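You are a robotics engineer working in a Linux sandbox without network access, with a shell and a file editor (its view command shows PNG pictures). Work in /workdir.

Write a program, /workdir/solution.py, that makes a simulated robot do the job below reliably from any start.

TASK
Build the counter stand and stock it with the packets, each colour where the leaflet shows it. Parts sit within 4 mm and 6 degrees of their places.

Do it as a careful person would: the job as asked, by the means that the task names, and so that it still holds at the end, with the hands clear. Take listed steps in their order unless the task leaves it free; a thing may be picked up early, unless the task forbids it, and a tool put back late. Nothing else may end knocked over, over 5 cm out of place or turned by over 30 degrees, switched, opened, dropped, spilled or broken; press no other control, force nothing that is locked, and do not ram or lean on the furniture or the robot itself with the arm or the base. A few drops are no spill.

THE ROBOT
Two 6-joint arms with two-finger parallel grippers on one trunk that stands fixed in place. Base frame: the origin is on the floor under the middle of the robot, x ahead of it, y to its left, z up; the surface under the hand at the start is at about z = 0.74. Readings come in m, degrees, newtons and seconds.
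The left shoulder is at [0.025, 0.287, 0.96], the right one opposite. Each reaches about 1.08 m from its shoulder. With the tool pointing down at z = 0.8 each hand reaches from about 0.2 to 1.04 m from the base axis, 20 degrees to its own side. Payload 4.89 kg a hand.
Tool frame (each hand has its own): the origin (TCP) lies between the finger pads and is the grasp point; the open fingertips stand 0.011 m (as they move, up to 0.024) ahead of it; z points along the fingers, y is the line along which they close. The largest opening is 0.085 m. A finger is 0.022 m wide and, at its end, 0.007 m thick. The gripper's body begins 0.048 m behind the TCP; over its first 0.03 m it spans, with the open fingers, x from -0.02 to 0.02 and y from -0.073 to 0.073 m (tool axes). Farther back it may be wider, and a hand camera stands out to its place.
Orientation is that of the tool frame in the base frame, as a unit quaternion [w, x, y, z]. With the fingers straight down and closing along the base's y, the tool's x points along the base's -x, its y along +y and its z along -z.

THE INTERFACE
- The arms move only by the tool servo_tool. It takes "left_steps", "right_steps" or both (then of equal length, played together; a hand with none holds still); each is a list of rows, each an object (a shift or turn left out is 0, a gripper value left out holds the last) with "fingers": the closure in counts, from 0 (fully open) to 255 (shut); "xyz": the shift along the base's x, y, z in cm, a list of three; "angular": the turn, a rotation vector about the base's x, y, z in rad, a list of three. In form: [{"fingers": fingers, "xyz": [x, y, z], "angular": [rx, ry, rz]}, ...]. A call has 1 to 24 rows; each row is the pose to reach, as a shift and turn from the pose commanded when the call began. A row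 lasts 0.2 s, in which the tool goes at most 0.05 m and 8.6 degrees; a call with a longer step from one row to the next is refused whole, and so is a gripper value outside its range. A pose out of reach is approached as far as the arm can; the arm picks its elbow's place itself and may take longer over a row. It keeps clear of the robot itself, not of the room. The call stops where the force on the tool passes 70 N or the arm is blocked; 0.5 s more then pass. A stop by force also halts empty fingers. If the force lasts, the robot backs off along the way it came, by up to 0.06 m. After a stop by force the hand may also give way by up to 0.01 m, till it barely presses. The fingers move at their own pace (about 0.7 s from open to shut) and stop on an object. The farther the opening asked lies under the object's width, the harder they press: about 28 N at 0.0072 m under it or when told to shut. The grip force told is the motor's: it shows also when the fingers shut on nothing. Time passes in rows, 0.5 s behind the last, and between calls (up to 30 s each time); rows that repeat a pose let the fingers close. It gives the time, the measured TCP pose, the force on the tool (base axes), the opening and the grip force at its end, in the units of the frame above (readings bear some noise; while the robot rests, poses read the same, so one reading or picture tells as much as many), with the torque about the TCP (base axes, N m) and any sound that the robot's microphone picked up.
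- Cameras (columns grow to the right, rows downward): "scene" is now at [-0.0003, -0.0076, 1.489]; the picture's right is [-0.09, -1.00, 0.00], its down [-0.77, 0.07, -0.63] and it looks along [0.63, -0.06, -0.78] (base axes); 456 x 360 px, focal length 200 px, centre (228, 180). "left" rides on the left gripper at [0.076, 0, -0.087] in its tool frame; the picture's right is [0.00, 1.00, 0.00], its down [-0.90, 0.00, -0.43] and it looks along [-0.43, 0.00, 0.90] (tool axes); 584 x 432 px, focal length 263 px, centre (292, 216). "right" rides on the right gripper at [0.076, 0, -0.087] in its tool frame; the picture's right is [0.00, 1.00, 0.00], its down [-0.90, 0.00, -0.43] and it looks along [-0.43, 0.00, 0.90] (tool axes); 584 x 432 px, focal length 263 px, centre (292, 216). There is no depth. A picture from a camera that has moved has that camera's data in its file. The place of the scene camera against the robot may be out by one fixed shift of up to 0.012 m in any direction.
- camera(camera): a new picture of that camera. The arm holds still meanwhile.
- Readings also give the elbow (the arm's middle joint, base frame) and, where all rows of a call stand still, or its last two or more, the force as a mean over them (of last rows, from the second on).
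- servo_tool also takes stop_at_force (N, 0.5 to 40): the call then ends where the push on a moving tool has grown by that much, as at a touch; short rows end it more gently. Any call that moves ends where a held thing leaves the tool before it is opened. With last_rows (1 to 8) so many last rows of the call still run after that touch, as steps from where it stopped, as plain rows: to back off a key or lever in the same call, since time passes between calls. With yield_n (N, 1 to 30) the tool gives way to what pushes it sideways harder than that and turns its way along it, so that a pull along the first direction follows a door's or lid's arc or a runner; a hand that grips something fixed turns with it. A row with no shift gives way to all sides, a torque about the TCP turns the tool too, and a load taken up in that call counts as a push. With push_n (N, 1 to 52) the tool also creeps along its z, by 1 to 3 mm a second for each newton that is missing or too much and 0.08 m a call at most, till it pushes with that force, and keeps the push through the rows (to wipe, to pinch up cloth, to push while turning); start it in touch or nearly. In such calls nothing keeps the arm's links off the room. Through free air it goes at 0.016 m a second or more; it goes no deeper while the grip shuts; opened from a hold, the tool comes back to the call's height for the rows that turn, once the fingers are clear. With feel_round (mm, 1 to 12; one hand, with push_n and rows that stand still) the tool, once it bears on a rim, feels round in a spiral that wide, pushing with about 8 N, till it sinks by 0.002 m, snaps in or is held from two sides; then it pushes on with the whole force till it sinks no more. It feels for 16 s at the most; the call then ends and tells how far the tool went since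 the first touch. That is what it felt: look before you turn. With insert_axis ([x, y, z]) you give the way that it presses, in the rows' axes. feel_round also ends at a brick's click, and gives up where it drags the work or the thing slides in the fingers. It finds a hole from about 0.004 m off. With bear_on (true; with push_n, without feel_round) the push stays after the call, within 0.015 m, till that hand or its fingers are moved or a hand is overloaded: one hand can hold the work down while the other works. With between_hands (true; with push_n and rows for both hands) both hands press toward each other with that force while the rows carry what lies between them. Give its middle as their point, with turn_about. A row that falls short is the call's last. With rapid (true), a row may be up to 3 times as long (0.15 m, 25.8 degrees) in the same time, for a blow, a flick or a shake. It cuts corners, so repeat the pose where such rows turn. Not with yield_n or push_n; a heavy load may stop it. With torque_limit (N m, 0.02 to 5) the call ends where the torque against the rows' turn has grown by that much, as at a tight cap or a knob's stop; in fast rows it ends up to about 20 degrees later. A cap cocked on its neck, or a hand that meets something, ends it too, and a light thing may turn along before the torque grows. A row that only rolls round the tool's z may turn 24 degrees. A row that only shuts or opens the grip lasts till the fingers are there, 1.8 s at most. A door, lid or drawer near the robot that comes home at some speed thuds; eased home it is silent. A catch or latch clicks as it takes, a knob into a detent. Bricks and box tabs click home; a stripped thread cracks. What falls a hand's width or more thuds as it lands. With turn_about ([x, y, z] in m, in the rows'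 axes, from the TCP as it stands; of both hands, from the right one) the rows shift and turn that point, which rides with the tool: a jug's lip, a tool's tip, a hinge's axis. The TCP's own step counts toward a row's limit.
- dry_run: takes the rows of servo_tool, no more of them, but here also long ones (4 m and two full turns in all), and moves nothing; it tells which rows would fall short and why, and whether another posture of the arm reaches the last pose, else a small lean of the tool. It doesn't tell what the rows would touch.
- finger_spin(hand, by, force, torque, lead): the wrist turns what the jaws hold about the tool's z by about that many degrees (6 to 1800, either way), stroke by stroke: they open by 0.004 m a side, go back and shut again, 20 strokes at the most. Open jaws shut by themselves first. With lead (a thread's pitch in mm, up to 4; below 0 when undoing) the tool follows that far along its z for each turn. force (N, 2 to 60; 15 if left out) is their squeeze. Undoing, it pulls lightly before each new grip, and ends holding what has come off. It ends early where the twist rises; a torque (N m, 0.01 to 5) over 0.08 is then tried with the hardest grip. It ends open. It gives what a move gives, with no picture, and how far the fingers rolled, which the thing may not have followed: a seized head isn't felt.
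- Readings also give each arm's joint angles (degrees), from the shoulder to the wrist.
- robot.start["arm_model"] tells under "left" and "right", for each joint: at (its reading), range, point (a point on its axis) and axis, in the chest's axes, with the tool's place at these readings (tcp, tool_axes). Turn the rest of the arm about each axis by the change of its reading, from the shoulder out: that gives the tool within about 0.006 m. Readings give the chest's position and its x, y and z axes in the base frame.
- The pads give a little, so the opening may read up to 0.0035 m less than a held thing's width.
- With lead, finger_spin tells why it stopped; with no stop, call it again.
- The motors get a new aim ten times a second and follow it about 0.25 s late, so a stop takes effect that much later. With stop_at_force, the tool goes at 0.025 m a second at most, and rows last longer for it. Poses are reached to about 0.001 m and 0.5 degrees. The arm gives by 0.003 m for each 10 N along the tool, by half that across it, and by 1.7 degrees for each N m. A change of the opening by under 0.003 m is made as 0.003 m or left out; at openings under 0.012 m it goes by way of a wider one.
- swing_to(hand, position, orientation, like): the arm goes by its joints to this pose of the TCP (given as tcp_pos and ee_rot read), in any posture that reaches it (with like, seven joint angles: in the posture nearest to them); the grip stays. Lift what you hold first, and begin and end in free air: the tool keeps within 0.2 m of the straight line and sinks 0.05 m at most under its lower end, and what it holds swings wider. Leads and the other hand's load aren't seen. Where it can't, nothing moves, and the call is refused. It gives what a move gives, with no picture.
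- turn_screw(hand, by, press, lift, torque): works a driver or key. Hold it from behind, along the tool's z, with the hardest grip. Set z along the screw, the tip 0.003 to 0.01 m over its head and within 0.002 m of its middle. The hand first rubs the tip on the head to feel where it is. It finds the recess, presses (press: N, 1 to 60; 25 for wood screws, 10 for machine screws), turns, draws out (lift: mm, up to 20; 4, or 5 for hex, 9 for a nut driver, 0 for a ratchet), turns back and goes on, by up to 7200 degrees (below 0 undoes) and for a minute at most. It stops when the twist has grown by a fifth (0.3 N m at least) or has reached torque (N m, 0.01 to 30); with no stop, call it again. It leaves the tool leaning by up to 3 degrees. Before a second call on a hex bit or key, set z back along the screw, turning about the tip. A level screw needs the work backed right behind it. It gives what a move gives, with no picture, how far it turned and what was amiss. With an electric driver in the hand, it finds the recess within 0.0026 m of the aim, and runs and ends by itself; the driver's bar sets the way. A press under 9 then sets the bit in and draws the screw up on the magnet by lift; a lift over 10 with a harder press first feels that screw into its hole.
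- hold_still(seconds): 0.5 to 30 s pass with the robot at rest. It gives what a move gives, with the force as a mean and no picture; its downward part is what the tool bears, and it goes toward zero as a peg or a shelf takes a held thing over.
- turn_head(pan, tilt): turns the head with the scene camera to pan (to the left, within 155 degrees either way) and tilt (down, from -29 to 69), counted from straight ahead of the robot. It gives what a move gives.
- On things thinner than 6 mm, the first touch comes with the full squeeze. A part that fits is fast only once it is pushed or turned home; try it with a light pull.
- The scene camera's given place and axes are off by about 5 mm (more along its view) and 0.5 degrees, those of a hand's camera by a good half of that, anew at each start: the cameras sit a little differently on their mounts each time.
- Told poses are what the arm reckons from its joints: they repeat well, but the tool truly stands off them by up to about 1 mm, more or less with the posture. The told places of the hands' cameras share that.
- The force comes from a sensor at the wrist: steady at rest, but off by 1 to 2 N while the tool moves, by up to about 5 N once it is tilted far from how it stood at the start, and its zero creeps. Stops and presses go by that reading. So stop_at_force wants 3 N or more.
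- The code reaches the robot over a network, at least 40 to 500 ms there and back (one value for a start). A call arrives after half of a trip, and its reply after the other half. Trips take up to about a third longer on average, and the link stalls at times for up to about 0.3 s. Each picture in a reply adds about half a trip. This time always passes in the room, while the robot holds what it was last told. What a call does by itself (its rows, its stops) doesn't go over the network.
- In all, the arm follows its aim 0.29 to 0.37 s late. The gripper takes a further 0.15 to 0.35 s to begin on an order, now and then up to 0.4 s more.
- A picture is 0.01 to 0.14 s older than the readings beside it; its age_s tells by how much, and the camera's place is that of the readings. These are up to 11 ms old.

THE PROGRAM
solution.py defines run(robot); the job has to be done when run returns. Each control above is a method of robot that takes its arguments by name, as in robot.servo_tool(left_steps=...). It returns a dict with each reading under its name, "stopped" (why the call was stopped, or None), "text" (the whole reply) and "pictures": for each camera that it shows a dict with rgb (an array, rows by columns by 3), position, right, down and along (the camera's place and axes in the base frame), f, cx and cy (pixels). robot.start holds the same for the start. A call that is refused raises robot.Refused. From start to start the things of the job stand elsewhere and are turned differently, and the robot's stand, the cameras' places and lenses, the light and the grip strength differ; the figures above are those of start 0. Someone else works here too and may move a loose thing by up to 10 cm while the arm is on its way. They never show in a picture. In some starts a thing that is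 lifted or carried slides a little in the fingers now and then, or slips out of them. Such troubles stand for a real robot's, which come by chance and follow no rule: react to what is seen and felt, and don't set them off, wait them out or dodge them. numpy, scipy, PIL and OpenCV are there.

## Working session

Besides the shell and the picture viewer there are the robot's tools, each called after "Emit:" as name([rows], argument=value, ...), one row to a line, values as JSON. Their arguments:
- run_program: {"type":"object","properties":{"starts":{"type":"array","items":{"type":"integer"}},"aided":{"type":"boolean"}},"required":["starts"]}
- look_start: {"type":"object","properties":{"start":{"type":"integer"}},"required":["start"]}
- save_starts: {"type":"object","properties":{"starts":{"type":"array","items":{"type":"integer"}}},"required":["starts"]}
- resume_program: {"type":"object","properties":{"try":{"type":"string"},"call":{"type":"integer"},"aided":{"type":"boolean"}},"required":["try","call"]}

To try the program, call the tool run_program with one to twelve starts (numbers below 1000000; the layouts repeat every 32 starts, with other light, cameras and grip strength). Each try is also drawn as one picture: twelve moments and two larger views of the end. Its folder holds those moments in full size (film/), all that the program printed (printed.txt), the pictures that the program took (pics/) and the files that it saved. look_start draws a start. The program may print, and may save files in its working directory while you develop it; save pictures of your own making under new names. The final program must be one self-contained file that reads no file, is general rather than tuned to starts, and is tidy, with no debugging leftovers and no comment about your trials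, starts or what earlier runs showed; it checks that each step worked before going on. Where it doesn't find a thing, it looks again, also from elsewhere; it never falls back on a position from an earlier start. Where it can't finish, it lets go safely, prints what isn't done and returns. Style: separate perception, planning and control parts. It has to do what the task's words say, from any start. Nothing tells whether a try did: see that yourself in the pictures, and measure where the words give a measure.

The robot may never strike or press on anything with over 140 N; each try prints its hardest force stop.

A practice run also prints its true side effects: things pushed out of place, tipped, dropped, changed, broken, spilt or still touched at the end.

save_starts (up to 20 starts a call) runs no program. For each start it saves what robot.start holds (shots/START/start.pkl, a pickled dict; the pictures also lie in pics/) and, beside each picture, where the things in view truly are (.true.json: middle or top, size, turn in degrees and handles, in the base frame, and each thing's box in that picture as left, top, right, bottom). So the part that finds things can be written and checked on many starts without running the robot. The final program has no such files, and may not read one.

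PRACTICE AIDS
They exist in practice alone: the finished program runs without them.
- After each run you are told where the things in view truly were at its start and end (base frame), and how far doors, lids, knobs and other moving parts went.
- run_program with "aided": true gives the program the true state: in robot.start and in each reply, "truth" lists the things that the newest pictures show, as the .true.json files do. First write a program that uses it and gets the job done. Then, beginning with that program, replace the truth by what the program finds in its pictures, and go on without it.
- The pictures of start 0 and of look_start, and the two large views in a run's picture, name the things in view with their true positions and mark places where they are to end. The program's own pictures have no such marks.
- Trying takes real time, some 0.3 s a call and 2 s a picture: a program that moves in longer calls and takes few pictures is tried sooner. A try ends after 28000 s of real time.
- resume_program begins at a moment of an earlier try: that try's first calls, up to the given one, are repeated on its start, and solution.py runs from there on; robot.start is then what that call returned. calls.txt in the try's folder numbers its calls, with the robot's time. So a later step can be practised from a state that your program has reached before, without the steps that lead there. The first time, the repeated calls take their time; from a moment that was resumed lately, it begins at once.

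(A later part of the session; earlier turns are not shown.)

```bash
cd /workdir/dev; cat p1_geometry.py p2_shapes.py
```

```text
"""Builds the counter stand and stocks it with the packets as the leaflet shows."""
from collections import Counter
from dataclasses import dataclass
from functools import cache
from itertools import islice, product

import cv2
import numpy as np
from scipy.ndimage import map_coordinates, maximum_filter
from scipy.spatial.distance import cdist
from scipy.spatial.transform import Rotation

# =====================================================================================
# Geometry. Poses are 4 x 4 matrices, lengths are in m and angles in degrees.
# =====================================================================================

MM = 0.001
UP = np.array([0.0, 0.0, 1.0])
TABLE = 0.74


def shift(x=0.0, y=0.0, z=0.0):
    pose = np.eye(4)
    pose[:3, 3] = x, y, z
    return pose


def turn(axis, degrees):
    pose = np.eye(4)
    pose[:3, :3] = Rotation.from_euler(axis, degrees, degrees=True).as_matrix()
    return pose


def twist(vectors):
    """The pose of a shift and a rotation vector, six numbers in all; or a row of such poses."""
    poses = np.tile(np.eye(4), (*vectors.shape[:-1], 1, 1))
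    poses[..., :3, 3] = vectors[..., :3]
    poses[..., :3, :3] = Rotation.from_rotvec(vectors[..., 3:]).as_matrix()
    return poses


def untwist(pose):
    return np.r_[pose[:3, 3], Rotation.from_matrix(pose[:3, :3]).as_rotvec()]


def inverse(pose):
    result = np.eye(4)
    result[:3, :3] = pose[:3, :3].T
    result[:3, 3] = -pose[:3, :3].T @ pose[:3, 3]
    return result


def apply(pose, points):
    return np.asarray(points) @ pose[:3, :3].T + pose[:3, 3]


def upright(x, y, z, yaw=0.0):
    return shift(x, y, z) @ turn("z", yaw)


def moved(pose, x=0.0, y=0.0, z=0.0):
    """The pose shifted along the base's axes."""
    return shift(x, y, z) @ pose


def yaw_of(pose):
    return float(np.degrees(np.arctan2(pose[1, 0] - pose[0, 1], pose[0, 0] + pose[1, 1])))


def lean_of(pose):
    return float(np.degrees(np.arccos(np.clip(pose[2, 2], -1, 1))))


def wrap(degrees, period=360.0):
    return (degrees + period / 2) % period - period / 2


def gap(a, b):
    """How far two poses are apart: (distance, angle)."""
    between = untwist(inverse(a) @ b)
    return float(np.linalg.norm(between[:3])), float(np.degrees(np.linalg.norm(between[3:])))


def unit(vectors):
    return vectors / np.maximum(np.linalg.norm(vectors, axis=-1, keepdims=True), 1e-12)


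def dot(first, second):
    return (first * second).sum(-1)


DOWN = turn("y", 180)


# =====================================================================================
# The parts. Each frame has z up and, in the finished stand, x pointing to the back.
# =====================================================================================

def hues(colours):
    """ln(red / green) and ln(green / blue)."""
    r, g, b = np.moveaxis(np.log(np.maximum(colours, 0) + 6), -1, 0)
    return r - g, g - b


@dataclass(frozen=True)
class Tint:
    """A kind of colour: the ranges of both hues, its darkest level, and the level from which it bleaches."""
    red: tuple
    yellow: tuple
    darkest: float = 30
    bleached: float = 999

    def __call__(self, colours):
        """How well each colour fits, from 0 to 1."""
        share = np.clip((colours.max(-1) - self.darkest) / 15, 0, 1)
        for value, (low, high) in zip(hues(colours), (self.red, self.yellow)):
            share = share * np.clip(0.5 + np.minimum(value - low, high - value) / 0.05, 0, 1)
        return np.maximum(share, np.clip((colours.min(-1) - self.bleached) / 10, 0, 1))


WOOD = Tint((-0.02, 0.45), (0.25, 0.9))
CREAM = Tint((0.0, 0.15), (0.085, 0.24), darkest=70, bleached=222)
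CRIMSON = Tint((0.36, 1.3), (-0.36, 0.1))
PINK = Tint((0.42, 1.4), (-0.65, -0.17))
GREEN = Tint((-1.3, -0.3), (0.22, 0.9))
WHITE = Tint((-0.06, 0.09), (-0.05, 0.15), darkest=70, bleached=222)
TABLE_GREEN = Tint((-0.25, -0.1), (0.08, 0.24))
TABLE_HUES = np.array([-0.147, 0.145])

WOOD_LIGHT = np.array([1.0, 0.0, -0.5])
CREAM_LIGHT = np.array([0.15, 0.3, 0.55])


def block(x0, x1, y0, y1, z0, z1):
    """A box given in mm, as its lowest and highest corner in m."""
    return np.sort(np.array([[x0, y0, z0], [x1, y1, z1]], float), axis=0) * MM


def within(points, boxes, margin=0.0):
    if not len(boxes):
        return np.zeros(len(points), bool)
    spots = points[:, None, :]
    return ((spots > boxes[:, 0] - margin) & (spots < boxes[:, 1] + margin)).all(2).any(1)


def lattice(low, high, step):
    """Points that fill a box, corners included, at most a step apart."""
    counts = np.ceil((high - low) / step).astype(int) + 1
    return np.array(list(product(*(np.linspace(a, b, n) for a, b, n in zip(low, high, counts)))))


class Shape:
    """Boxes, holes and upright cylinders of one tint, with sample points along their edges.

    With light, the upper face at each edge is brighter, in that mix of the colour channels,
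    than what lies beside it. Without, only the outline counts. Boxes of film show no edges
    and hide nothing. The shape is the same after a turn of period degrees about z.
    """

    def __init__(self, name, tint=None, solids=(), holes=(), rods=(), rings=(), film=(), light=None, period=360):
        self.name, self.tint, self.light, self.period = name, tint, light, period
        self.solids = np.array(solids).reshape(-1, 2, 3)
        self.holes = np.array(holes).reshape(-1, 2, 3)
        self.rods = np.array(rods, float).reshape(-1, 5) * MM
        self.opaque = np.concatenate([self.solids, self._rod_boxes(0.7)])
        self.blocks = np.concatenate([self.solids, self._rod_boxes(0.9), np.reshape(film, (-1, 2, 3))])
        self.bounds = np.array([self.blocks[:, 0].min(0), self.blocks[:, 1].max(0)])
        self.middle = self.bounds.mean(0)
        if tint is not None:
            samples = self._creases() + [sample for ring in rings for sample in self._ring(*ring)]
            self.creases = np.array(samples).reshape(-1, 4, 3)
            self.skin = np.concatenate([lattice(*corners, 0.012) for corners in self.blocks])

    def _rod_boxes(self, share):
        return np.reshape([[[x - share * r, y - share * r, z0], [x + share * r, y + share * r, z1]]
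                           for x, y, r, z0, z1 in self.rods], (-1, 2, 3))

    def _filled(self, points):
        return within(points, self.solids) & ~within(points, self.holes)

    def _creases(self):
        """(point, tangent, face normal, face normal) along every outer edge of the boxes."""
        axes, samples = np.eye(3), {}
        signs = list(product((-1, 1), repeat=2))
        for corners, along in product(np.concatenate([self.solids, self.holes]), range(3)):
            a, b = [k for k in (2, 1, 0) if k != along]
            low, high = corners[:, along]
            count = round(2.5 * np.sqrt((high - low) / MM))
            for i, j in product((0, 1), repeat=2):
                points = np.zeros((count, 3))
                points[:, along] = low + (high - low) * (np.arange(count) + 2) / (count + 3)
                points[:, a], points[:, b] = corners[i, a], corners[j, b]
                filled = np.array([self._filled(points + 1e-4 * (s * axes[a] + t * axes[b]))
                                   for s, t in signs]).T
                for point, quadrants in zip(points, filled):
                    if quadrants.sum() == 1:
                        s, t = signs[quadrants.argmax()]
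                        key = (along, *np.round(point / 2e-4))
                        samples[key] = point, axes[along], -s * axes[a], -t * axes[b]
        return list(samples.values())

    @staticmethod
    def _ring(x, y, z, radius, outward):
        angles = np.linspace(0, 2 * np.pi, max(12, round(4 * radius)), endpoint=False)
        rays = np.c_[np.cos(angles), np.sin(angles), np.zeros(len(angles))]
        return [((np.array([x, y, z]) + radius * ray) * MM, np.cross(UP, ray), UP, outward * ray)
                for ray in rays]

    def edges(self, eye, up):
        """Points, tangents and outward directions of the edges that face the eye."""
        points, tangents, first, second = self.creases.transpose(1, 0, 2)
        sight = unit(eye - points)
        facing = (sight * first).sum(1), (sight * second).sum(1)
        both = (facing[0] > 0.03) & (facing[1] > 0.03)
        leads = np.where(both, first @ up > second @ up, facing[0] > facing[1])
        lit = (np.maximum(first @ up, second @ up) > 0.7) & (np.where(leads, *facing) > 0.2)
        keep = np.where(both, lit & (self.light is not None), np.maximum(*facing) > 0.12)
        groups = [(points[keep], tangents[keep], np.where(leads[:, None], second, first)[keep])]
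        for x, y, radius, z0, z1 in self.rods:
            heights = np.arange(z0 + 0.002, z1 - 0.001, 0.003)
            to_eye = np.array([eye[0] - x, eye[1] - y, 0.0])
            distance = np.linalg.norm(to_eye)
            near = radius / max(distance, radius)
            for side in (-1, 1) if near < 0.35 else ():
                ray = (near * to_eye + side * np.sqrt(1 - near ** 2) * np.cross(UP, to_eye)) / distance
                line = np.array([x, y, 0.0]) + radius * ray + heights[:, None] * UP
                groups.append((line, np.tile(UP, (len(line), 1)), np.tile(ray, (len(line), 1))))
        return [np.concatenate(column) for column in zip(*groups)]


def pocket_row(x, bottom, floor, top):
    walls = block(x - 37, x + 37, -107, 107, bottom, top)
    return walls, [block(x - 33, x + 33, y - 33, y + 33, floor, top) for y in (-70, 0, 70)]


def base_shape():
    walls, pockets = pocket_row(-94, 12, 13, 24)
    slots = [block(-27.55, 73.55, y - 3.55, y + 3.55, 0, 12.6) for y in (-117, 117)]
    return Shape("base", WOOD, [block(-135, 135, -133, 133, 0, 12.6), walls], pockets + slots,
                 rods=[(119.6, y, 12, 13, 41.5) for y in (-85, 85)],
                 rings=[(119.6, y, 41.5, r, s) for y in (-85, 85) for r, s in ((12, 1), (6.6, -1))],
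                 light=lambda p: np.where((p[:, 2:] > 0.014) & (p[:, :1] < 0), CREAM_LIGHT, WOOD_LIGHT))


def shelf_shape():
    walls, pockets = pocket_row(0, 0, 5, 15)
    ears = [block(-20, 20, 107 * s, 127 * s, 0, 12) for s in (-1, 1)]
    slots = [block(-10.8, 10.8, 113.2 * s, 120.8 * s, 0, 12) for s in (-1, 1)]
    return Shape("shelf", CREAM, [walls] + ears, pockets + slots,
                 light=lambda _: CREAM_LIGHT, period=180)


BASE, SHELF = base_shape(), shelf_shape()
SIDE = Shape("side", CRIMSON, [block(-50, 50, -3, 3, 0, 11), block(-76, 2, -3, 3, 11, 46),
                               block(2, 76, -3, 3, 11, 81), block(-49, -29, -3, 3, 46, 60),
                               block(29, 49, -3, 3, 81, 95)])
POST = Shape("post", WOOD, rods=[(0, 0, 6, 1, 115), (0, 0, 4, 115, 132)], rings=[(0, 0, 132, 3, 1)], period=0)
HEADER = Shape("header", CRIMSON, [block(-7, 7, -110, 110, 0, 60)], period=180)


def packet_shape(colour, tint, light):
    return Shape(f"{colour} packet", tint, rings=[(0, 0, 17, 13, 1)], light=lambda _: np.array(light), period=90,
                 film=[block(-30, 30, -29, 29, 6.5, 10.5), block(-15, 15, -15, 15, 0, 17)])


PACKETS = (packet_shape("green", GREEN, (-1, 1, 0)), packet_shape("white", WHITE, (0.3, 0.4, 0.3)),
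           packet_shape("pink", PINK, (0.7, -0.7, 0)))


def resting(shape, axis, *angles):
    """The shape's poses after these turns, resting on z = 0 with its middle over the origin."""
    poses = [turn(axis, angle) @ shift(*-shape.middle) for angle in angles]
    return [moved(pose, z=-apply(pose, shape.skin)[:, 2].min()) for pose in poses]


def look_alikes(shape):
    """The turns about its middle after which the shape is easily mistaken for itself."""
    turns = {BASE: [turn("z", angle) for angle in (90, 180, 270)], POST: [turn("x", 180)], HEADER: [turn("x", 180)]}
    return [shift(*shape.middle) @ turned @ shift(*-shape.middle) for turned in turns.get(shape, ())]


RESTS = {shape: resting(shape, "x", 0) for shape in (SHELF, *PACKETS)} | {
    SIDE: resting(SIDE, "x", 90, -90), POST: resting(POST, "x", 90),
    HEADER: resting(HEADER, "y", 0, 90, -90) + resting(HEADER, "x", 90, -90)}


def tray_shape(x, y):
    rims = [block(s * x, s * (x - 6), -y, y, 0, 14) for s in (-1, 1)]
    rims += [block(-x, x, s * y, s * (y - 6), 0, 14) for s in (-1, 1)]
    return Shape("tray", solids=[block(-x, x, -y, y, 0, 3.5)] + rims)


TRAY_FLOOR = TABLE + 0.0037
PARTS_TRAY, PACKET_TRAY = tray_shape(154, 162), tray_shape(158, 134)
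HOLDERS = {SIDE: Shape("rack", solids=[block(-57, 57, 4 * s, 10 * s, 0, 11) for s in (-1, 1)]),
           POST: Shape("holder", solids=[block(-13, 13, -13, 13, 0, 22)]),
           HEADER: Shape("holder", solids=[block(8 * s, 17 * s, -118, 118, 0, 10) for s in (-1, 1)])}
LEAFLET = Shape("leaflet", solids=[block(0, 120, -220, 220, 0, 305)])
CLOTH = Shape("cloth", solids=[block(140, 400, -120, 120, 0, 48)])
UNKNOWN = Shape("things not yet seen", solids=[block(0, 800, 0, 1200, 0, 145), block(640, 800, 0, 600, 0, 280)])
ROOM = Shape("room", solids=[block(-30, 830, -30, 2200, -200, 0), block(790, 1000, -200, 2200, 0, 1200),
                             block(-400, 1000, -200, 10, 0, 1200)])
TRUNK = Shape("trunk", solids=[block(-300, 180, -600, 600, 0, 820), block(-20, 140, -500, 500, 820, 1030)])


@dataclass(frozen=True, eq=False)
class Place:
    """Where a part belongs on the base, how far it is slid down into its seat, and onto which parts."""
    name: str
    shape: Shape
    pose: np.ndarray
    depth: float
    supports: tuple = ()

    def seats(self):
        """The part's poses on the base that all come to the same."""
        return [self.pose @ turn("z", angle) for angle in range(0, 360, self.shape.period or 30)]

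    def seat_like(self, pose):
        return min(self.seats(), key=lambda seat: gap(seat, pose)[1])

    def holds(self, pose):
        """Whether a thing with this pose on the base is in the place."""
        offset = inverse(self.seat_like(pose)) @ pose
        if self.shape in PACKETS:
            return (np.abs(offset[:3, 3]) < (0.0055, 0.0055, 0.003)).all()
        angle = gap(offset, np.eye(4))[1] if self.shape.period else lean_of(offset)
        return np.linalg.norm(offset[:3, 3]) < 0.0035 and angle < 4


SIDES = tuple(Place(f"{name} side", SIDE, shift(0.023, y, 0.0016), 0.011)
              for name, y in (("right", -0.117), ("left", 0.117)))
SHELVES = tuple(Place(f"{name} shelf", SHELF, shift(x, 0, z), 0.014, SIDES)
                for name, x, z in (("lower", -0.016, 0.0476), ("upper", 0.062, 0.0826)))
POSTS = tuple(Place(f"{name} post", POST, shift(0.1196, y, 0.0126), 0.029)
              for name, y in (("right", -0.085), ("left", 0.085)))
SIGN = Place("header", HEADER, shift(0.1196, 0, 0.1276), 0.018, POSTS)
ASSEMBLY = (*SIDES, *SHELVES, *POSTS, SIGN)


def pockets(rows):
    """The places of the packets, from the back, given their shapes in rows from the front and from the left."""
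    levels = (("front", -0.094, 0.0126, 0.0114), ("middle", -0.016, 0.0526, 0.01), ("back", 0.062, 0.0876, 0.01))
    return [Place(f"{shape.name} at the {level} {column}", shape, shift(x, y, z), depth)
            for (level, x, z, depth), row in reversed(list(zip(levels, rows)))
            for (column, y), shape in zip((("left", 0.07), ("centre", 0), ("right", -0.07)), row)]
```

```bash
cd /workdir/dev; cat p3_fit.py
```

```text
# =====================================================================================
# The gripper's outline, in the tool frame.
# =====================================================================================

def tip_of(opening):
    """How far the fingertips stand ahead of the TCP at this opening."""
    return float(np.interp(opening, [0, 0.02, 0.04, 0.06, 0.085], [0.024, 0.0235, 0.0215, 0.018, 0.011]))


def gripper_hulls(opening):
    """Corners of convex pieces that cover what a hand's camera sees of its own gripper."""
    half, tip = opening / 2, tip_of(opening)
    hulls = [list(product((-0.02, 0.02), (-0.024, 0.024), (-0.07, -0.048)))]
    for side in (-1, 1):
        def corners(depth, across, along):
            return list(product((-depth, depth), side * np.array(across), along))
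        end = corners(0.011, (half, half + 0.007), [tip])
        back = corners(0.011, (half, half + 0.013), [tip - 0.007])
        root = corners(0.011, (half, half + 0.013), [tip - 0.036])
        joint = corners(0.014, (half + 0.002, half + 0.032), (tip - 0.046, tip - 0.052))
        links = (corners(0.019, (half, half + 0.012), [tip - 0.052]) + corners(0.019, (0.006, 0.02), [-0.076])
                 + corners(0.016, [0.064 + 0.12 * opening], [-0.06 - 0.33 * opening]))
        hulls += [end + back + root, root + joint, joint + links]
    return [np.array(corners) for corners in hulls]


@cache
def gripper_spheres(opening):
    """Rows of x, y, z and radius that fill the gripper and its camera."""
    half, tip = opening / 2 / MM, tip_of(opening) / MM
    knuckle, crank = np.array([half + 22, tip - 53]), np.array([56 + 0.12 * half, -63 - 0.52 * half])
    finger = [(x, half + 3.5, tip - 3.5, 3.5) for x in (-7.8, 0, 7.8)]
    finger += [(x, half + 6.5, tip - back, 6.5) for x in (-5, 5) for back in (13, 23, 33)]
    finger += [(x, *spot) for x in (-5, 5) for spot in ((half + 9, tip - 46, 9), (*knuckle, 12))]
    finger += [(0, *(knuckle + share * (crank - knuckle)), 17) for share in (0.5, 1)]
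    finger += [(x, half / 2 + 10, tip / 2 - 62, 10) for x in (-10, 10)] + [(0, 12, -68, 20), (0, 22, -90, 24)]
    body = [(0, 0, z, 41) for z in (-130, -170, -210)]
    body += [(85, 0, -98, 24), (55, 0, -114, 12), (-43, 0, -96, 22), (-43, 0, -110, 22)]
    return np.concatenate([finger, np.array(finger) * [1, -1, 1, 1], body]) * MM


# =====================================================================================
# Perception, first part: pictures, and fitting the parts' edges to them.
# =====================================================================================

MOUNT = shift(0.0763, 0, -0.0866) @ turn("y", -25.49) @ turn("z", 90)


class Camera:
    """A camera, how it truly sits against the place that the robot tells, and its colour cast."""

    def __init__(self, name):
        self.name, self.error, self.gain = name, np.eye(4), None

    def balanced(self, image):
        """The image without the cast, which the first picture of the green table top tells."""
        if self.gain is None:
            both = np.stack(hues(image), -1)[image.max(-1) > 60]
            green = both[(both[:, 1] - both[:, 0] > 0.2) & (np.abs(both - TABLE_HUES).max(1) < 0.13)]
            if len(green) < 0.04 * image[..., 0].size:
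                return image
            red, yellow = TABLE_HUES - np.median(green, axis=0)
            self.gain = np.exp([red, 0, -yellow]).astype(np.float32)
        return image * self.gain


class View:
    """One picture. From a hand, it comes with both tools' poses, its own opening and the other arm."""

    def __init__(self, camera, picture, tools=None, opening=None, other_arm=()):
        self.camera, self.tools = camera, dict(tools or {})
        self.told = shift(*picture["position"])
        axes = np.array([picture["right"], picture["down"], picture["along"]]).T
        self.told[:3, :3] = Rotation.from_matrix(axes).as_matrix()
        self.focal, self.centre = picture["f"], np.array([picture["cx"], picture["cy"]]) - 0.5
        self.image = camera.balanced(cv2.GaussianBlur(picture["rgb"].astype(np.float32), (0, 0), 0.6))
        self.free = np.ones(self.image.shape[:2], np.uint8)
        self._tinted = {}
        if tools:
            tool = self.told @ inverse(MOUNT)
            tool[:3, 3] = tools[camera.name][:3, 3]
            self.tools[camera.name], self.told = tool, tool @ MOUNT
            self._mask_robot(tool, opening, other_arm)

    @property
    def pose(self):
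        return self.told @ self.camera.error

    def pixels(self, local):
        return self.focal * local[..., :2] / np.maximum(local[..., 2:], 1e-3) + self.centre

    def project(self, points):
        return self.pixels(apply(inverse(self.pose), points))

    def sample(self, pixels):
        grid = np.asarray(pixels, np.float32)
        return cv2.remap(self.image, grid[..., 0], grid[..., 1], cv2.INTER_LINEAR)

    def tinted(self, tint):
        if tint not in self._tinted:
            self._tinted[tint] = tint(self.image).astype(np.float32)
        return self._tinted[tint]

    def flattened(self, image, frame, cells, step, free=None):
        """The image laid on a grid in the frame's x-y plane (rows along x), and where it shows."""
        plane = (inverse(self.pose) @ frame)[:3][:, [1, 0, 3]] * [step, step, 1]
        lens = np.array([[self.focal, 0, self.centre[0]], [0, self.focal, self.centre[1]], [0, 0, 1]])
        flat, shown = (cv2.warpPerspective(picture, lens @ plane, (int(cells[1]), int(cells[0])),
                                           flags=cv2.INTER_LINEAR | cv2.WARP_INVERSE_MAP)
                       for picture in (image, self.free if free is None else free))
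        depth = np.add.outer(plane[2, 1] * np.arange(cells[0]), plane[2, 0] * np.arange(cells[1]))
        return flat, (shown > 0) & (depth + plane[2, 2] > 0.03)

    def shows(self, pixels):
        columns, rows = np.round(np.clip(pixels, -9, 9999)).astype(int).T
        height, width = self.free.shape
        inside = (columns > 3) & (columns < width - 4) & (rows > 3) & (rows < height - 4)
        return inside & (self.free[rows.clip(0, height - 1), columns.clip(0, width - 1)] > 0)

    def free_of(self, bodies):
        """The pixels that show neither the robot nor these bodies."""
        free = self.free.copy()
        for body in bodies:
            for corners in body.shape.blocks:
                self._blank(free, apply(body.pose_with(self.tools), lattice(*corners, 0.07)))
        return free

    def _blank(self, mask, points):
        local = apply(inverse(self.pose), points)
        pixels = self.pixels(local[local[:, 2] > 0])
        if len(pixels) > 2:
            cv2.fillConvexPoly(mask, cv2.convexHull(np.round(pixels.clip(-3e4, 3e4)).astype(np.int32)), 0)

    def _mask_robot(self, tool, opening, other_arm):
        for corners in gripper_hulls(opening):
            self._blank(self.free, apply(tool, corners))
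        for *centre, radius in other_arm:
            local = apply(inverse(self.pose), centre)
            if local[2] > 0.4 * np.linalg.norm(local):
                size = self.focal * radius * np.linalg.norm(local) / local[2] ** 2
                cv2.circle(self.free, self.pixels(local).round().astype(int).tolist(), round(size), 0, -1)
        self.free = cv2.erode(self.free, np.ones((7, 7), np.uint8))


@dataclass(eq=False)
class Body:
    """A thing and its pose: in the robot's frame, on another body, or in the named hand's tool frame.

    Of a lost one, the pose is the last one known.
    """
    shape: Shape
    pose: np.ndarray
    parent: "Body" = None
    holder: str = None
    lost: bool = False
    seen: int = 0
    matched: float = 0.0

    def pose_with(self, tools):
        if self.holder is not None:
            return tools[self.holder] @ self.pose
        return self.pose if self.parent is None else self.parent.pose @ self.pose

    @property
    def lying(self):
        """The pose in the robot's frame, of a body that isn't held."""
        return self.pose_with({})

    @property
    def centre(self):
        return apply(self.lying, self.shape.middle)

    def free(self, tools=None):
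        """Takes the body off its parent or out of its hand, where it is."""
        self.pose, self.parent, self.holder = self.pose_with(tools), None, None


def hidden(points, eye, bodies, tools):
    """Which points the bodies hide from the eye."""
    result = np.zeros(len(points), bool)
    for body in bodies if len(points) else ():
        to_body = inverse(body.pose_with(tools))
        start = apply(to_body, points)
        way = apply(to_body, eye) - start
        way = np.where(np.abs(way) < 1e-9, 1e-9, way)[:, None, :]
        low = (body.shape.opaque[:, 0] + 1e-4 - start[:, None, :]) / way
        high = (body.shape.opaque[:, 1] - 1e-4 - start[:, None, :]) / way
        enter, leave = np.minimum(low, high).max(2), np.maximum(low, high).min(2)
        result |= ((leave > enter) & (leave > 0.002) & (enter < 1)).any(1)
    return result


@dataclass
class EdgeMatch:
    points: np.ndarray
    normals: np.ndarray
    targets: np.ndarray
    weights: np.ndarray


def visible_edges(body, view, others):
    """The body's edge samples in view: points, their pixels and the outward image normals."""
    pose = body.pose_with(view.tools)
    to_camera = inverse(view.pose) @ pose
    points, tangents, outward = body.shape.edges(inverse(to_camera)[:3, 3], pose[2, :3])
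    local = apply(to_camera, points)
    pixels = view.pixels(local)
    along = view.pixels(apply(to_camera, points + MM * tangents)) - pixels
    away = view.pixels(apply(to_camera, points + MM * outward)) - pixels
    normals = unit(along[:, ::-1] * [1, -1])
    normals *= np.sign((normals * away).sum(1))[:, None]
    keep = (local[:, 2] > 0.03) & view.shows(pixels)
    keep &= np.linalg.norm(along, axis=1) > 0.25 * MM * view.focal / np.maximum(local[:, 2], 0.03)
    bodies = [body] + [other for other in others if other is not body]
    keep[keep] = ~hidden(apply(pose, points[keep]), view.pose[:3, 3], bodies, view.tools)
    return points[keep], pixels[keep], normals[keep]


def edge_strength(shape, points, colours):
    """How strongly each row of colours, taken half a pixel apart, steps off the shape."""
    if shape.light is not None:
        profile = (colours * shape.light(points).reshape(-1, 1, 3)).sum(2)
        return profile[:, :-2] - profile[:, 2:]
    share = np.pad(shape.tint(colours), ((0, 0), (3, 3)), mode="edge")
    gate = share[:, :-8] * (1 if len(shape.rods) else 1 - share[:, 8:])
    gate = cv2.dilate(gate.astype(np.float32), np.ones((1, 5)))
    return 0.7 * np.linalg.norm(colours[:, :-2] - colours[:, 2:], axis=2) * gate


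def match_edges(body, view, others, reach):
    """Looks across each edge sample, up to reach pixels, for the edge in the picture."""
    points, pixels, normals = visible_edges(body, view, others)
    if not len(points):
        return None
    offsets = np.arange(-reach - 1.5, reach + 1.51, 0.5)
    colours = view.sample(pixels[:, None, :] + offsets[None, :, None] * normals[:, None, :])
    fall = edge_strength(body.shape, points, colours)
    before, here, after = fall[:, :-2], fall[:, 1:-1], fall[:, 2:]
    places = offsets[2:-2]
    merit = np.where((here >= before) & (here > after), here, 0) / (1 + (places / reach) ** 2)
    best = merit.argmax(1)
    rows = np.arange(len(points))
    a, b, c = before[rows, best], here[rows, best], after[rows, best]
    place = places[best] + 0.25 * (c - a) / np.maximum(2 * b - a - c, 1e-3)
    strength = np.where(merit[rows, best] > 0, b, 0)
    weights = np.clip((strength - 2.5) / 8.0, 0, 1)
    return EdgeMatch(points, normals, pixels + np.clip(place, -reach, reach)[:, None] * normals, weights)


def edge_errors(match, body, view):
    """Pixel errors across the edges, and how twists of the body, its parent and the camera change them."""
    to_camera = inverse(view.pose) @ body.pose_with(view.tools)
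    local = apply(to_camera, match.points)
    errors = ((view.pixels(local) - match.targets) * match.normals).sum(1)
    depth = np.maximum(local[:, 2:], 0.01)
    slope = view.focal / depth * np.c_[match.normals, -(match.normals * local[:, :2]).sum(1) / depth[:, 0]]
    own = slope @ to_camera[:3, :3]
    above = own @ body.pose[:3, :3].T
    return errors, {body: np.c_[own, np.cross(match.points, own)],
                    body.parent: np.c_[above, np.cross(apply(body.pose, match.points), above)],
                    view.camera: -np.c_[slope, np.cross(local, slope)]}


def sigmas(x=0.0, y=0.0, z=0.0, roll=0.0, pitch=0.0, yaw=0.0):
    """How far (mm, degrees) a pose may be from its guess, along and about its own axes."""
    return np.r_[np.array([x, y, z]) * MM, np.radians([roll, pitch, yaw])]


ROUGH = sigmas(2.5, 2.5, 2.5, 0.4, 0.4, 0.4)
STEADY = sigmas(0.4, 0.4, 0.4, 0.08, 0.08, 0.08)


def fit(freedoms, views, others=(), reaches=(7, 5, 3, 2, 2), cameras=(), sway=STEADY, anchor=None):
    """Fits the poses of bodies, and the errors of cameras, to the edges in the views.

    freedoms maps each body to its sigmas; sway is how far the told pose of each view but the
    anchor may be out. Each body is left with the count of its samples in view and the share
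    of them that met an edge.
    """
    bodies = list(freedoms)
    everything = bodies + [other for other in others if other not in freedoms]
    column = {thing: slice(6 * i, 6 * i + 6) for i, thing in enumerate(bodies + list(cameras) + list(views))}
    prior = np.concatenate([freedoms[body] for body in bodies] + [sigmas(3, 3, 3, 0.5, 0.5, 0.5)] * len(cameras)
                           + [sway * (view is not anchor) for view in views])
    stiffness = 1 / np.maximum(prior, 1e-8) ** 2
    start = {body: body.pose for body in bodies} | {camera: camera.error for camera in cameras}
    told = {view: view.told for view in views}
    state = np.zeros(len(prior))
    for reach in reaches:
        matches = [(body, view, match_edges(body, view, everything, reach)) for view in views for body in bodies]
        for _ in range(3):
            normal, slope = np.diag(stiffness), stiffness * state
            tally = {body: np.zeros(2) for body in bodies}
            for body, view, match in (entry for entry in matches if entry[2] is not None):
                errors, changes = edge_errors(match, body, view)
                changes[view] = changes[view.camera]
                things = [thing for thing in changes if thing in column]
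                places = np.r_[tuple(column[thing] for thing in things)]
                rows = np.hstack([changes[thing] for thing in things])
                weights = match.weights / (1 + (errors / (0.25 * reach)) ** 2)
                normal[np.ix_(places, places)] += rows.T @ (rows * weights[:, None])
                slope[places] += rows.T @ (errors * weights)
                tally[body] += len(errors), ((np.abs(errors) < 1.2) & (match.weights > 0.15)).sum()
            state = state - np.linalg.solve(normal, slope)
            for body in bodies:
                body.pose = start[body] @ twist(state[column[body]])
            for camera in cameras:
                camera.error = start[camera] @ twist(state[column[camera]])
            for view in views:
                view.told = told[view] @ twist(state[column[view]])
    for view in views:
        view.told = told[view]
    for body in bodies:
        body.seen, body.matched = int(tally[body][0]), tally[body][1] / max(tally[body][0], 1)


def fit_widely(body, play, views, others, **options):
    """Fits one body; if much of it meets no edge, again from scattered guesses, and keeps the best."""
    def merit(pose):
        body.pose = pose
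        fit({body: play}, views, others, **options)
        return body.seen * (body.matched - 0.4), body.pose, body.seen, body.matched

    start, draw = body.pose, np.random.default_rng(0)
    best = merit(start)
    if body.seen > 20 and body.matched < 0.7:
        rival = max((merit(start @ twist(2 * play * draw.normal(size=6))) for _ in range(30)), key=lambda m: m[0])
        if rival[0] > best[0] + 0.12 * best[2]:
            best = rival
    _, body.pose, body.seen, body.matched = best


def play_in_grip(body):
    """The sigmas of a held body: it may slide along the pads and turn about the closing axis."""
    closing = np.abs(body.pose[1, :3]) > 0.7
    slide = np.where(closing, 0.6, (5, 5, 1) if body.shape is POST else 5)
    return sigmas(*slide, *np.where(closing, 5, 0.6) * (body.shape not in PACKETS))


def play_at_rest(body):
    """The sigmas of a body that has been measured where it lies: it may be a little off sideways."""
    vertical = np.abs(body.pose[2, :3]) > 0.7
    return sigmas(*np.where(vertical, 0.1, 2), *np.where(vertical, 1, 0.2) * (body.shape not in PACKETS))


def play_in_seat(body):
    """The sigmas of a body that has just been let go in its place."""
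    if body.shape in PACKETS:
        return sigmas(3, 3, 3)
    return sigmas(1, 1, 1.5, 1, 1, 1 if body.shape.period else 0)
```

```bash
cd /workdir/dev; cat p4_find.py p4_packets.py p5_kin.py
```

```text
# =====================================================================================
# Perception, second part: finding the table and the parts.
# =====================================================================================

TABLE_SIZE = np.array([0.8, 1.2])
CELL = 0.002
LAYER = 0.006


def find_table(view):
    """The near right corner of the table top, or None."""
    corner, step = np.array([0.1, -1.1]), 0.005
    share, shown = view.flattened(view.tinted(TABLE_GREEN), shift(*corner, TABLE), (260, 420), step)
    mask = cv2.morphologyEx(((share > 0.4) & shown).astype(np.uint8), cv2.MORPH_OPEN, np.ones((3, 3)))
    _, labels, stats, _ = cv2.connectedComponentsWithStats(mask)
    areas = stats[:, cv2.CC_STAT_AREA] * (np.arange(len(stats)) > 0)
    if areas.max() * step ** 2 < 0.1:
        return None
    return corner + step * np.percentile(np.argwhere(areas[labels] > 0.12 * areas.max()), 0.3, axis=0)


def around(point, radius):
    """A square area, as its lowest and highest x and y."""
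    return np.array([point[:2] - radius, point[:2] + radius])


def occupancy(views, masks, tint, corner, cells):
    """For a level grid, how much the views agree that each point has the tint."""
    flats = [view.flattened(view.tinted(tint), shift(*corner), cells, CELL, mask) for view, mask in zip(views, masks)]
    share, shown = (np.array(column) for column in zip(*flats))
    count = shown.sum(0)
    mean = (share * shown).sum(0) / np.maximum(count, 1)
    least = np.where(shown, share, 1).min(0)
    sure = np.minimum(0.4 + 0.3 * count, 1) if len(views) > 1 else 1
    return np.where(count > 0, sure * (mean + least) / 2, 0.3).astype(np.float32)


def template(shape, rest):
    """Points well inside the resting shape, and points just beside it."""
    core = np.concatenate([lattice(*(np.array([low, high]) + np.minimum((high - low) / 2, 0.005) * [[1], [-1]]), 0.01)
                           for low, high in shape.blocks])
    halo = lattice(shape.bounds[0] - 0.01, shape.bounds[1] + 0.01, 0.007)
    halo = apply(rest, halo[~within(halo, shape.blocks, 0.007) & within(halo, shape.blocks, 0.013)])
    core = apply(rest, core)
    low, high = core[:, 2].min(), core[:, 2].max()
    halo = halo[(halo[:, 2] > low - 0.005) & (halo[:, 2] < high + (0.015 if high - low > 0.02 else 0.005))]
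    draw = np.random.default_rng(0)
    far = np.linalg.norm(halo[:, :2] - core[:, :2].mean(0), axis=1) ** 4
    return core[draw.permutation(len(core))[:90]], halo[draw.choice(len(halo), 90, p=far / far.sum())]


def upright_guesses(shape, views, floor, area, count):
    """The scores and poses, upright on the floor within the area, that the colours suit best."""
    pad = int(np.linalg.norm(np.abs(shape.bounds).max(0) + 0.02) / CELL)
    spots = np.ceil((area[1] - area[0]) / CELL).astype(int)
    stride = 1 if shape is POST else 2
    layers = {}

    def layer(index):
        if index not in layers:
            layers[index] = occupancy(views, [view.free for view in views], shape.tint,
                                      (*(area[0] - pad * CELL), TABLE + index * LAYER), spots + 2 * pad)
        return layers[index]

    def mean_at(points):
        cells = np.round((points - TABLE * UP) / [CELL, CELL, LAYER]).astype(int) + [pad, pad, 0]
        return sum(layer(k)[i:i + spots[0]:stride, j:j + spots[1]:stride] for i, j, k in cells) / len(cells)

    core, halo = template(shape, shift(z=floor))
    yaws = np.arange(0, max(shape.period, 1), 4)
    scores = np.array([mean_at(apply(turn("z", yaw), core)) - 0.8 * mean_at(apply(turn("z", yaw), halo))
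                       for yaw in yaws])
    peaks = (scores == maximum_filter(scores, (7, 9, 9), mode=("wrap", "nearest", "nearest"))) & (scores > 0.15)
    found = [(scores[k, i, j], upright(*(area[0] + CELL * stride * np.array([i, j])), floor, yaws[k]))
             for k, i, j in np.argwhere(peaks)]
    return sorted(found, key=lambda guess: -guess[0])[:count]


def tumbled_guesses(shape, views, area, covers, count):
    """The same for any height and any way of lying, by a random search; the covers are blanked out."""
    draw = np.random.default_rng(0)
    flat = min(RESTS[shape], key=lambda rest: apply(rest, shape.middle)[2])
    flat = moved(flat, *-apply(flat, shape.middle))
    core, halo = template(shape, flat)
    points = np.concatenate([core, halo])
    corner, steps = np.r_[area[0], TABLE], np.array([CELL, CELL, LAYER / 2])
    masks, cells = [view.free_of(covers) for view in views], np.ceil((area[1] - area[0]) / CELL).astype(int)
    volume = np.stack([occupancy(views, masks, shape.tint, corner + height * UP, cells)
                       for height in np.arange(0, 0.2, steps[2])], -1)

    def score(poses):
        spots = (poses[:, :3, :3] @ points.T + poses[:, :3, 3:] - corner[:, None]) / steps[:, None]
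        values = map_coordinates(volume, spots.swapaxes(0, 1), order=1)
        sunk = np.clip(-spots[:, 2, :len(core)].min(1), 0, None)
        return values[:, :len(core)].mean(1) - 0.8 * values[:, len(core):].mean(1) - 0.05 * sunk

    size = 24000
    poses = np.tile(np.eye(4), (size, 1, 1))
    tilts = draw.normal(size=(size, 2)) * draw.choice([3, 15, 90], (size, 1)) + 180 * draw.integers(2, size=(size, 2))
    poses[:, :3, :3] = Rotation.from_euler("xyz", np.c_[tilts, draw.uniform(0, 360, size)], degrees=True).as_matrix()
    weights = np.maximum(volume - 0.3, 1e-3).ravel().astype(float) ** 3
    voxels = np.array(np.unravel_index(draw.choice(volume.size, size, p=weights / weights.sum()), volume.shape)).T
    poses[:, :3, 3] = corner + steps * voxels - dot(poses[:, :3, :3], draw.choice(core, size)[:, None, :])
    poses = poses[np.argsort(-score(poses))[:400]]
    scores = score(poses)
    for scale in np.geomspace(1, 0.08, 160):
        rivals = poses @ twist(scale * sigmas(10, 10, 6, 10, 10, 12) * draw.normal(size=(len(poses), 6)))
        rival_scores = score(rivals)
        better = rival_scores > scores
        poses[better], scores[better] = rivals[better], rival_scores[better]
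    found = []
    for index in np.argsort(-scores):
        pose = poses[index] @ flat
        skin = apply(pose, shape.skin)
        if len(found) < count and all(cdist(skin, apply(other, shape.skin)).min(1).max() > 0.02 for _, other in found):
            found.append((scores[index], pose))
    return found


def overlap(a, b):
    """The share of one body that lies in or right at the other."""
    return within(apply(inverse(b.lying) @ a.lying, a.shape.skin), b.shape.blocks, 0.002).mean()


def print_height(body, views):
    """How much paler the upper half of the header's faces is than the lower, where there is no print."""
    total = 0.0
    for view in views:
        face = 0.007 * np.sign(apply(inverse(body.lying), view.pose[:3, 3])[0])
        upper = lattice(np.array([face, -0.1, 0.036]), np.array([face, 0.1, 0.048]), 0.004)
        pixels = np.array([view.project(apply(body.lying, spots)) for spots in (upper, upper - 0.024 * UP)])
        redness = hues(view.sample(pixels))[0]
        total += (redness[1] - redness[0])[view.shows(pixels[0]) & view.shows(pixels[1])].sum()
    return total


def right_way_round(body, play, views, others):
    """The body, or one of its look-alikes if that suits the views better."""
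    rivals = [Body(body.shape, body.pose @ turned) for turned in look_alikes(body.shape)]
    for rival in rivals:
        fit({rival: play}, views, others, sway=ROUGH)
    return max([body, *rivals], key=lambda one: print_height(one, views) if one.shape is HEADER else one.matched)


def find_parts(shape, guesses, play, views, count, known=(), fixtures=()):
    """Up to count bodies of the shape, other than the known ones, whose edges the views bear out."""
    tried, found, others = [], [], [*known, *fixtures]
    for score, pose in guesses:
        body = Body(shape, pose)
        if all(overlap(body, other) < 0.5 for other in known):
            fit({body: play}, views, others, sway=ROUGH)
            if body.seen > 40:
                tried.append((body.matched + score, body))
    for merit, body in sorted(tried, key=lambda entry: -entry[0]):
        apart = all(overlap(body, other) < 0.4 for other in [*found, *known])
        if len(found) < count and apart and merit > (1.3 if shape is POST else 0.95):
            found.append(right_way_round(body, play, views, others))
    return [body for body in found if body.matched > 0.35]


# =====================================================================================
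# Perception, third part: the packets and the leaflet.
# =====================================================================================

STICKER_HEIGHT, FILM_HEIGHT = 0.017, 0.0085


def band_mean(image, inner, outer, quarter=None):
    """At each cell, the mean over a ring around it, or over a quarter of that; radii are in cells."""
    span = np.arange(-int(outer), int(outer) + 1)
    places = span[:, None] + 1j * span[None, :]
    kernel = (np.abs(places) >= inner) & (np.abs(places) <= outer)
    if quarter is not None:
        kernel &= np.abs(np.angle(places * 1j ** quarter)) <= np.pi / 4
    return cv2.filter2D(image.astype(np.float32), -1, (kernel / kernel.sum()).astype(np.float32))


def sticker_likeness(shape, views, masks, frame, cells):
    """For a level grid, how much the views show the shape's sticker there, from 0 to 1."""
    total, count = 0, 0
    for view, mask in zip(views, masks):
        flat, shown = view.flattened(view.image, frame, cells, CELL, mask)
        mix = flat @ shape.light(None)
        beside = np.sort([band_mean(mix, 7.5, 11, quarter) for quarter in range(4)], axis=0)[2:].mean(0)
        contrast = np.clip((band_mean(mix, 0, 5.5) - beside) / 30, 0, 1)
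        whole = band_mean(shown, 0, 8) > 0.97
        total = total + whole * contrast * band_mean(shape.tint(flat), 0, 5.5) ** 2
        count = count + whole
    return total / np.maximum(count, 1)


def find_packets(shape, views, floors, area, known=(), covers=()):
    """The likely packets of the shape, other than the known ones, at one of these heights; the best first."""
    masks = [view.free_of(covers) for view in views]
    corner = area[0] - 0.025
    cells = np.ceil((area[1] + 0.025 - corner) / CELL).astype(int)
    likeness = np.array([sticker_likeness(shape, views, masks, shift(*corner, floor + STICKER_HEIGHT), cells)
                         for floor in floors])
    peaks = np.argwhere((likeness == maximum_filter(likeness, 25)) & (likeness > 0.25))
    found = [Body(shape, shift(*(corner + CELL * peak[1:]), floors[peak[0]]))
             for peak in sorted(peaks, key=lambda cell: -likeness[tuple(cell)])]
    return [body for body in found if all(gap(body.pose, other.lying)[0] > 0.03 for other in known)]


def film_yaw(body, views):
    """The turn of the packet's clear film, within a quarter turn.

    Creases and glints roughen the picture inside the film's square; outside, it is smooth.
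    """
    step, half = 0.0005, 100
    frame = shift(*apply(body.lying, FILM_HEIGHT * UP)) @ shift(-half * step, -half * step)
    span = (np.arange(2 * half + 1) - half) * step
    places = span[:, None] + 1j * span[None, :]
    yaws = np.arange(-45, 45)
    scores = np.zeros(len(yaws))
    for view in views:
        grey, shown = view.flattened(np.log(view.image.mean(2) + 20), frame, places.shape, step)
        rough = np.abs(cv2.GaussianBlur(grey, (0, 0), 1.2) - cv2.GaussianBlur(grey, (0, 0), 2.4))
        shown &= np.abs(places) > 0.024
        if shown.mean() < 0.3:
            continue
        rough = np.minimum(rough / np.median(rough[shown]), 4)
        for index, yaw in enumerate(yaws):
            turned = places * np.exp(-1j * np.radians(yaw))
            out = np.maximum(np.abs(turned.real), np.abs(turned.imag)) - 0.030
            weights = np.tanh(-out / MM) * np.exp(-(out / 0.006) ** 2) * shown
            scores[index] += (weights * (rough - 1.5)).sum() / np.abs(weights).sum()
    return float(yaws[scores.argmax()])


LEAFLET_FACE = turn("y", -90) @ turn("z", -90)
PANEL_PITCH = np.array([0.0232, 0.0266])


def read_panel(view, leaflet):
    """The packet shapes that the leaflet's view from above shows, in rows from the front, or None.

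    That view is the one place where a lattice of three by three spots holds three of each colour.
    """
    step = 0.001
    flat, shown = view.flattened(view.image, leaflet.pose @ LEAFLET_FACE @ shift(0, -0.02), (270, 200), step)
    redness = hues(flat)[0]
    spots = (band_mean(redness, 0, 3) - 0.5 * band_mean(redness, 7, 9)) * (band_mean(shown, 0, 9) > 0.97)
    best, rows = 0.15, None
    for scale in np.arange(0.88, 1.13, 0.03):
        offsets = np.round(np.array(list(product((-1, 0, 1), repeat=2)))[:, ::-1] * PANEL_PITCH * scale / step)
        nine = np.stack([np.roll(spots, -offset.astype(int), (0, 1))[32:-32, 32:-32] for offset in offsets], -1)
        ranked = np.sort(nine, axis=-1)
        margins = np.minimum(ranked[..., 3] - ranked[..., 2], ranked[..., 6] - ranked[..., 5])
        if margins.max() > best:
            best, values = margins.max(), nine.reshape(-1, 9)[margins.argmax()]
            rows = [[PACKETS[rank // 3] for rank in row] for row in values.argsort().argsort().reshape(3, 3)]
    return rows


# =====================================================================================
# Planning, first part: what the arms reach.
# =====================================================================================

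@dataclass
class Posture:
    """How much farther the arm could stretch, the wrist's angles, its joints from the elbow out, and their axis."""
    slack: np.ndarray
    roll: np.ndarray
    bend: np.ndarray
    joints: tuple
    across: np.ndarray


class Arm:
    """The elbow-up posture of one arm, in closed form, for a tool pose or a whole array of them."""

    def __init__(self, model, chest):
        points, axes = np.array(model["point"]), np.array(model["axis"])
        across = axes[1]
        self.shoulder = np.array(chest) + points[0]
        self.offset = (points[6] - points[0]) @ across
        self.upper, self.fore = (np.linalg.norm(np.cross(points[j] - points[i], across))
                                 for i, j in ((1, 3), (3, 4)))
        self.wrist = abs((points[6] - points[5]) @ axes[5])
        self.hand = abs((np.array(model["tcp"]) - points[5]) @ axes[6])

    def posture(self, tools):
        closing, along = tools[..., :3, 1], tools[..., :3, 2]
        centre = tools[..., :3, 3] - self.hand * along
        x, y = np.moveaxis((centre - self.shoulder)[..., :2], -1, 0)
        heading = np.arctan2(y, x) - np.arcsin(self.offset / np.maximum(np.hypot(x, y), abs(self.offset)))
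        across = np.stack([-np.sin(heading), np.cos(heading), 0 * heading], -1)
        knuckle = centre - self.wrist * unit(np.cross(along, across))
        forearm_end = knuckle - self.offset * across
        span = forearm_end - self.shoulder
        length = np.linalg.norm(span, axis=-1, keepdims=True)
        part = np.clip((length ** 2 + self.upper ** 2 - self.fore ** 2) / (2 * length), 0, self.upper)
        elbow = (self.shoulder + part * unit(span)
                 + np.sqrt(self.upper ** 2 - part ** 2) * unit(np.cross(span, across)))
        roll = np.degrees(np.arctan2(dot(np.cross(across, closing), along), dot(across, closing)))
        return Posture(self.upper + self.fore - length[..., 0], roll, np.degrees(np.arcsin(dot(along, across))),
                       (elbow, forearm_end, knuckle, centre), across)

    def strain(self, tools, slack=0.012):
        """How awkward the poses are; infinite where they are out of reach."""
        posture = self.posture(tools)
        roll = np.abs(posture.roll)
        reached = (posture.slack > slack) & (posture.slack < 0.56) & (roll < 168) & (np.abs(posture.bend) < 62)
        return np.where(reached, 600 * np.maximum(0.07 - posture.slack, 0) + 0.4 * np.maximum(roll - 100, 0), np.inf)

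    def reaches(self, tools, slack=0.012):
        return bool(np.isfinite(self.strain(np.asarray(tools), slack)).all())

    def line(self, start, end, shares):
        """Poses along a straight way, turning the way round that the wrist allows."""
        spin = Rotation.from_matrix(end[:3, :3] @ start[:3, :3].T).as_rotvec()

        def along(steps):
            poses = twist(np.outer(steps, np.r_[0, 0, 0, spin])) @ start
            poses[:, :3, 3] = start[:3, 3] + np.outer(steps, end[:3, 3] - start[:3, 3])
            return poses

        if np.linalg.norm(spin) > 0.2 and np.abs(np.diff(self.posture(along(np.linspace(0, 1, 9))).roll)).max() > 180:
            spin = spin - 2 * np.pi * unit(spin)
        return along(shares(np.linalg.norm(end[:3, 3] - start[:3, 3]), np.degrees(np.linalg.norm(spin))))

    def spheres(self, tool, opening):
        """Rows of x, y, z and radius that fill the gripper and the arm, down to half the upper arm."""
        posture = self.posture(tool)
        (elbow, end, knuckle, centre), inward = posture.joints, self.offset * posture.across
        links = [(*(elbow + share * (end - elbow)), 0.052) for share in (0.2, 0.4, 0.6, 0.8)]
        links += [(*point, 0.06) for point in (end, (end + knuckle) / 2, knuckle, (knuckle + centre) / 2, centre)]
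        links += [(*(elbow + share * inward), 0.07) for share in (0, 0.65, 1.3)]
        links += [(*(elbow + inward + share * (self.shoulder - elbow)), 0.06) for share in (0.2, 0.4)]
        gripper = gripper_spheres(opening)
        return np.concatenate([np.c_[apply(tool, gripper[:, :3]), gripper[:, 3]], links])
```

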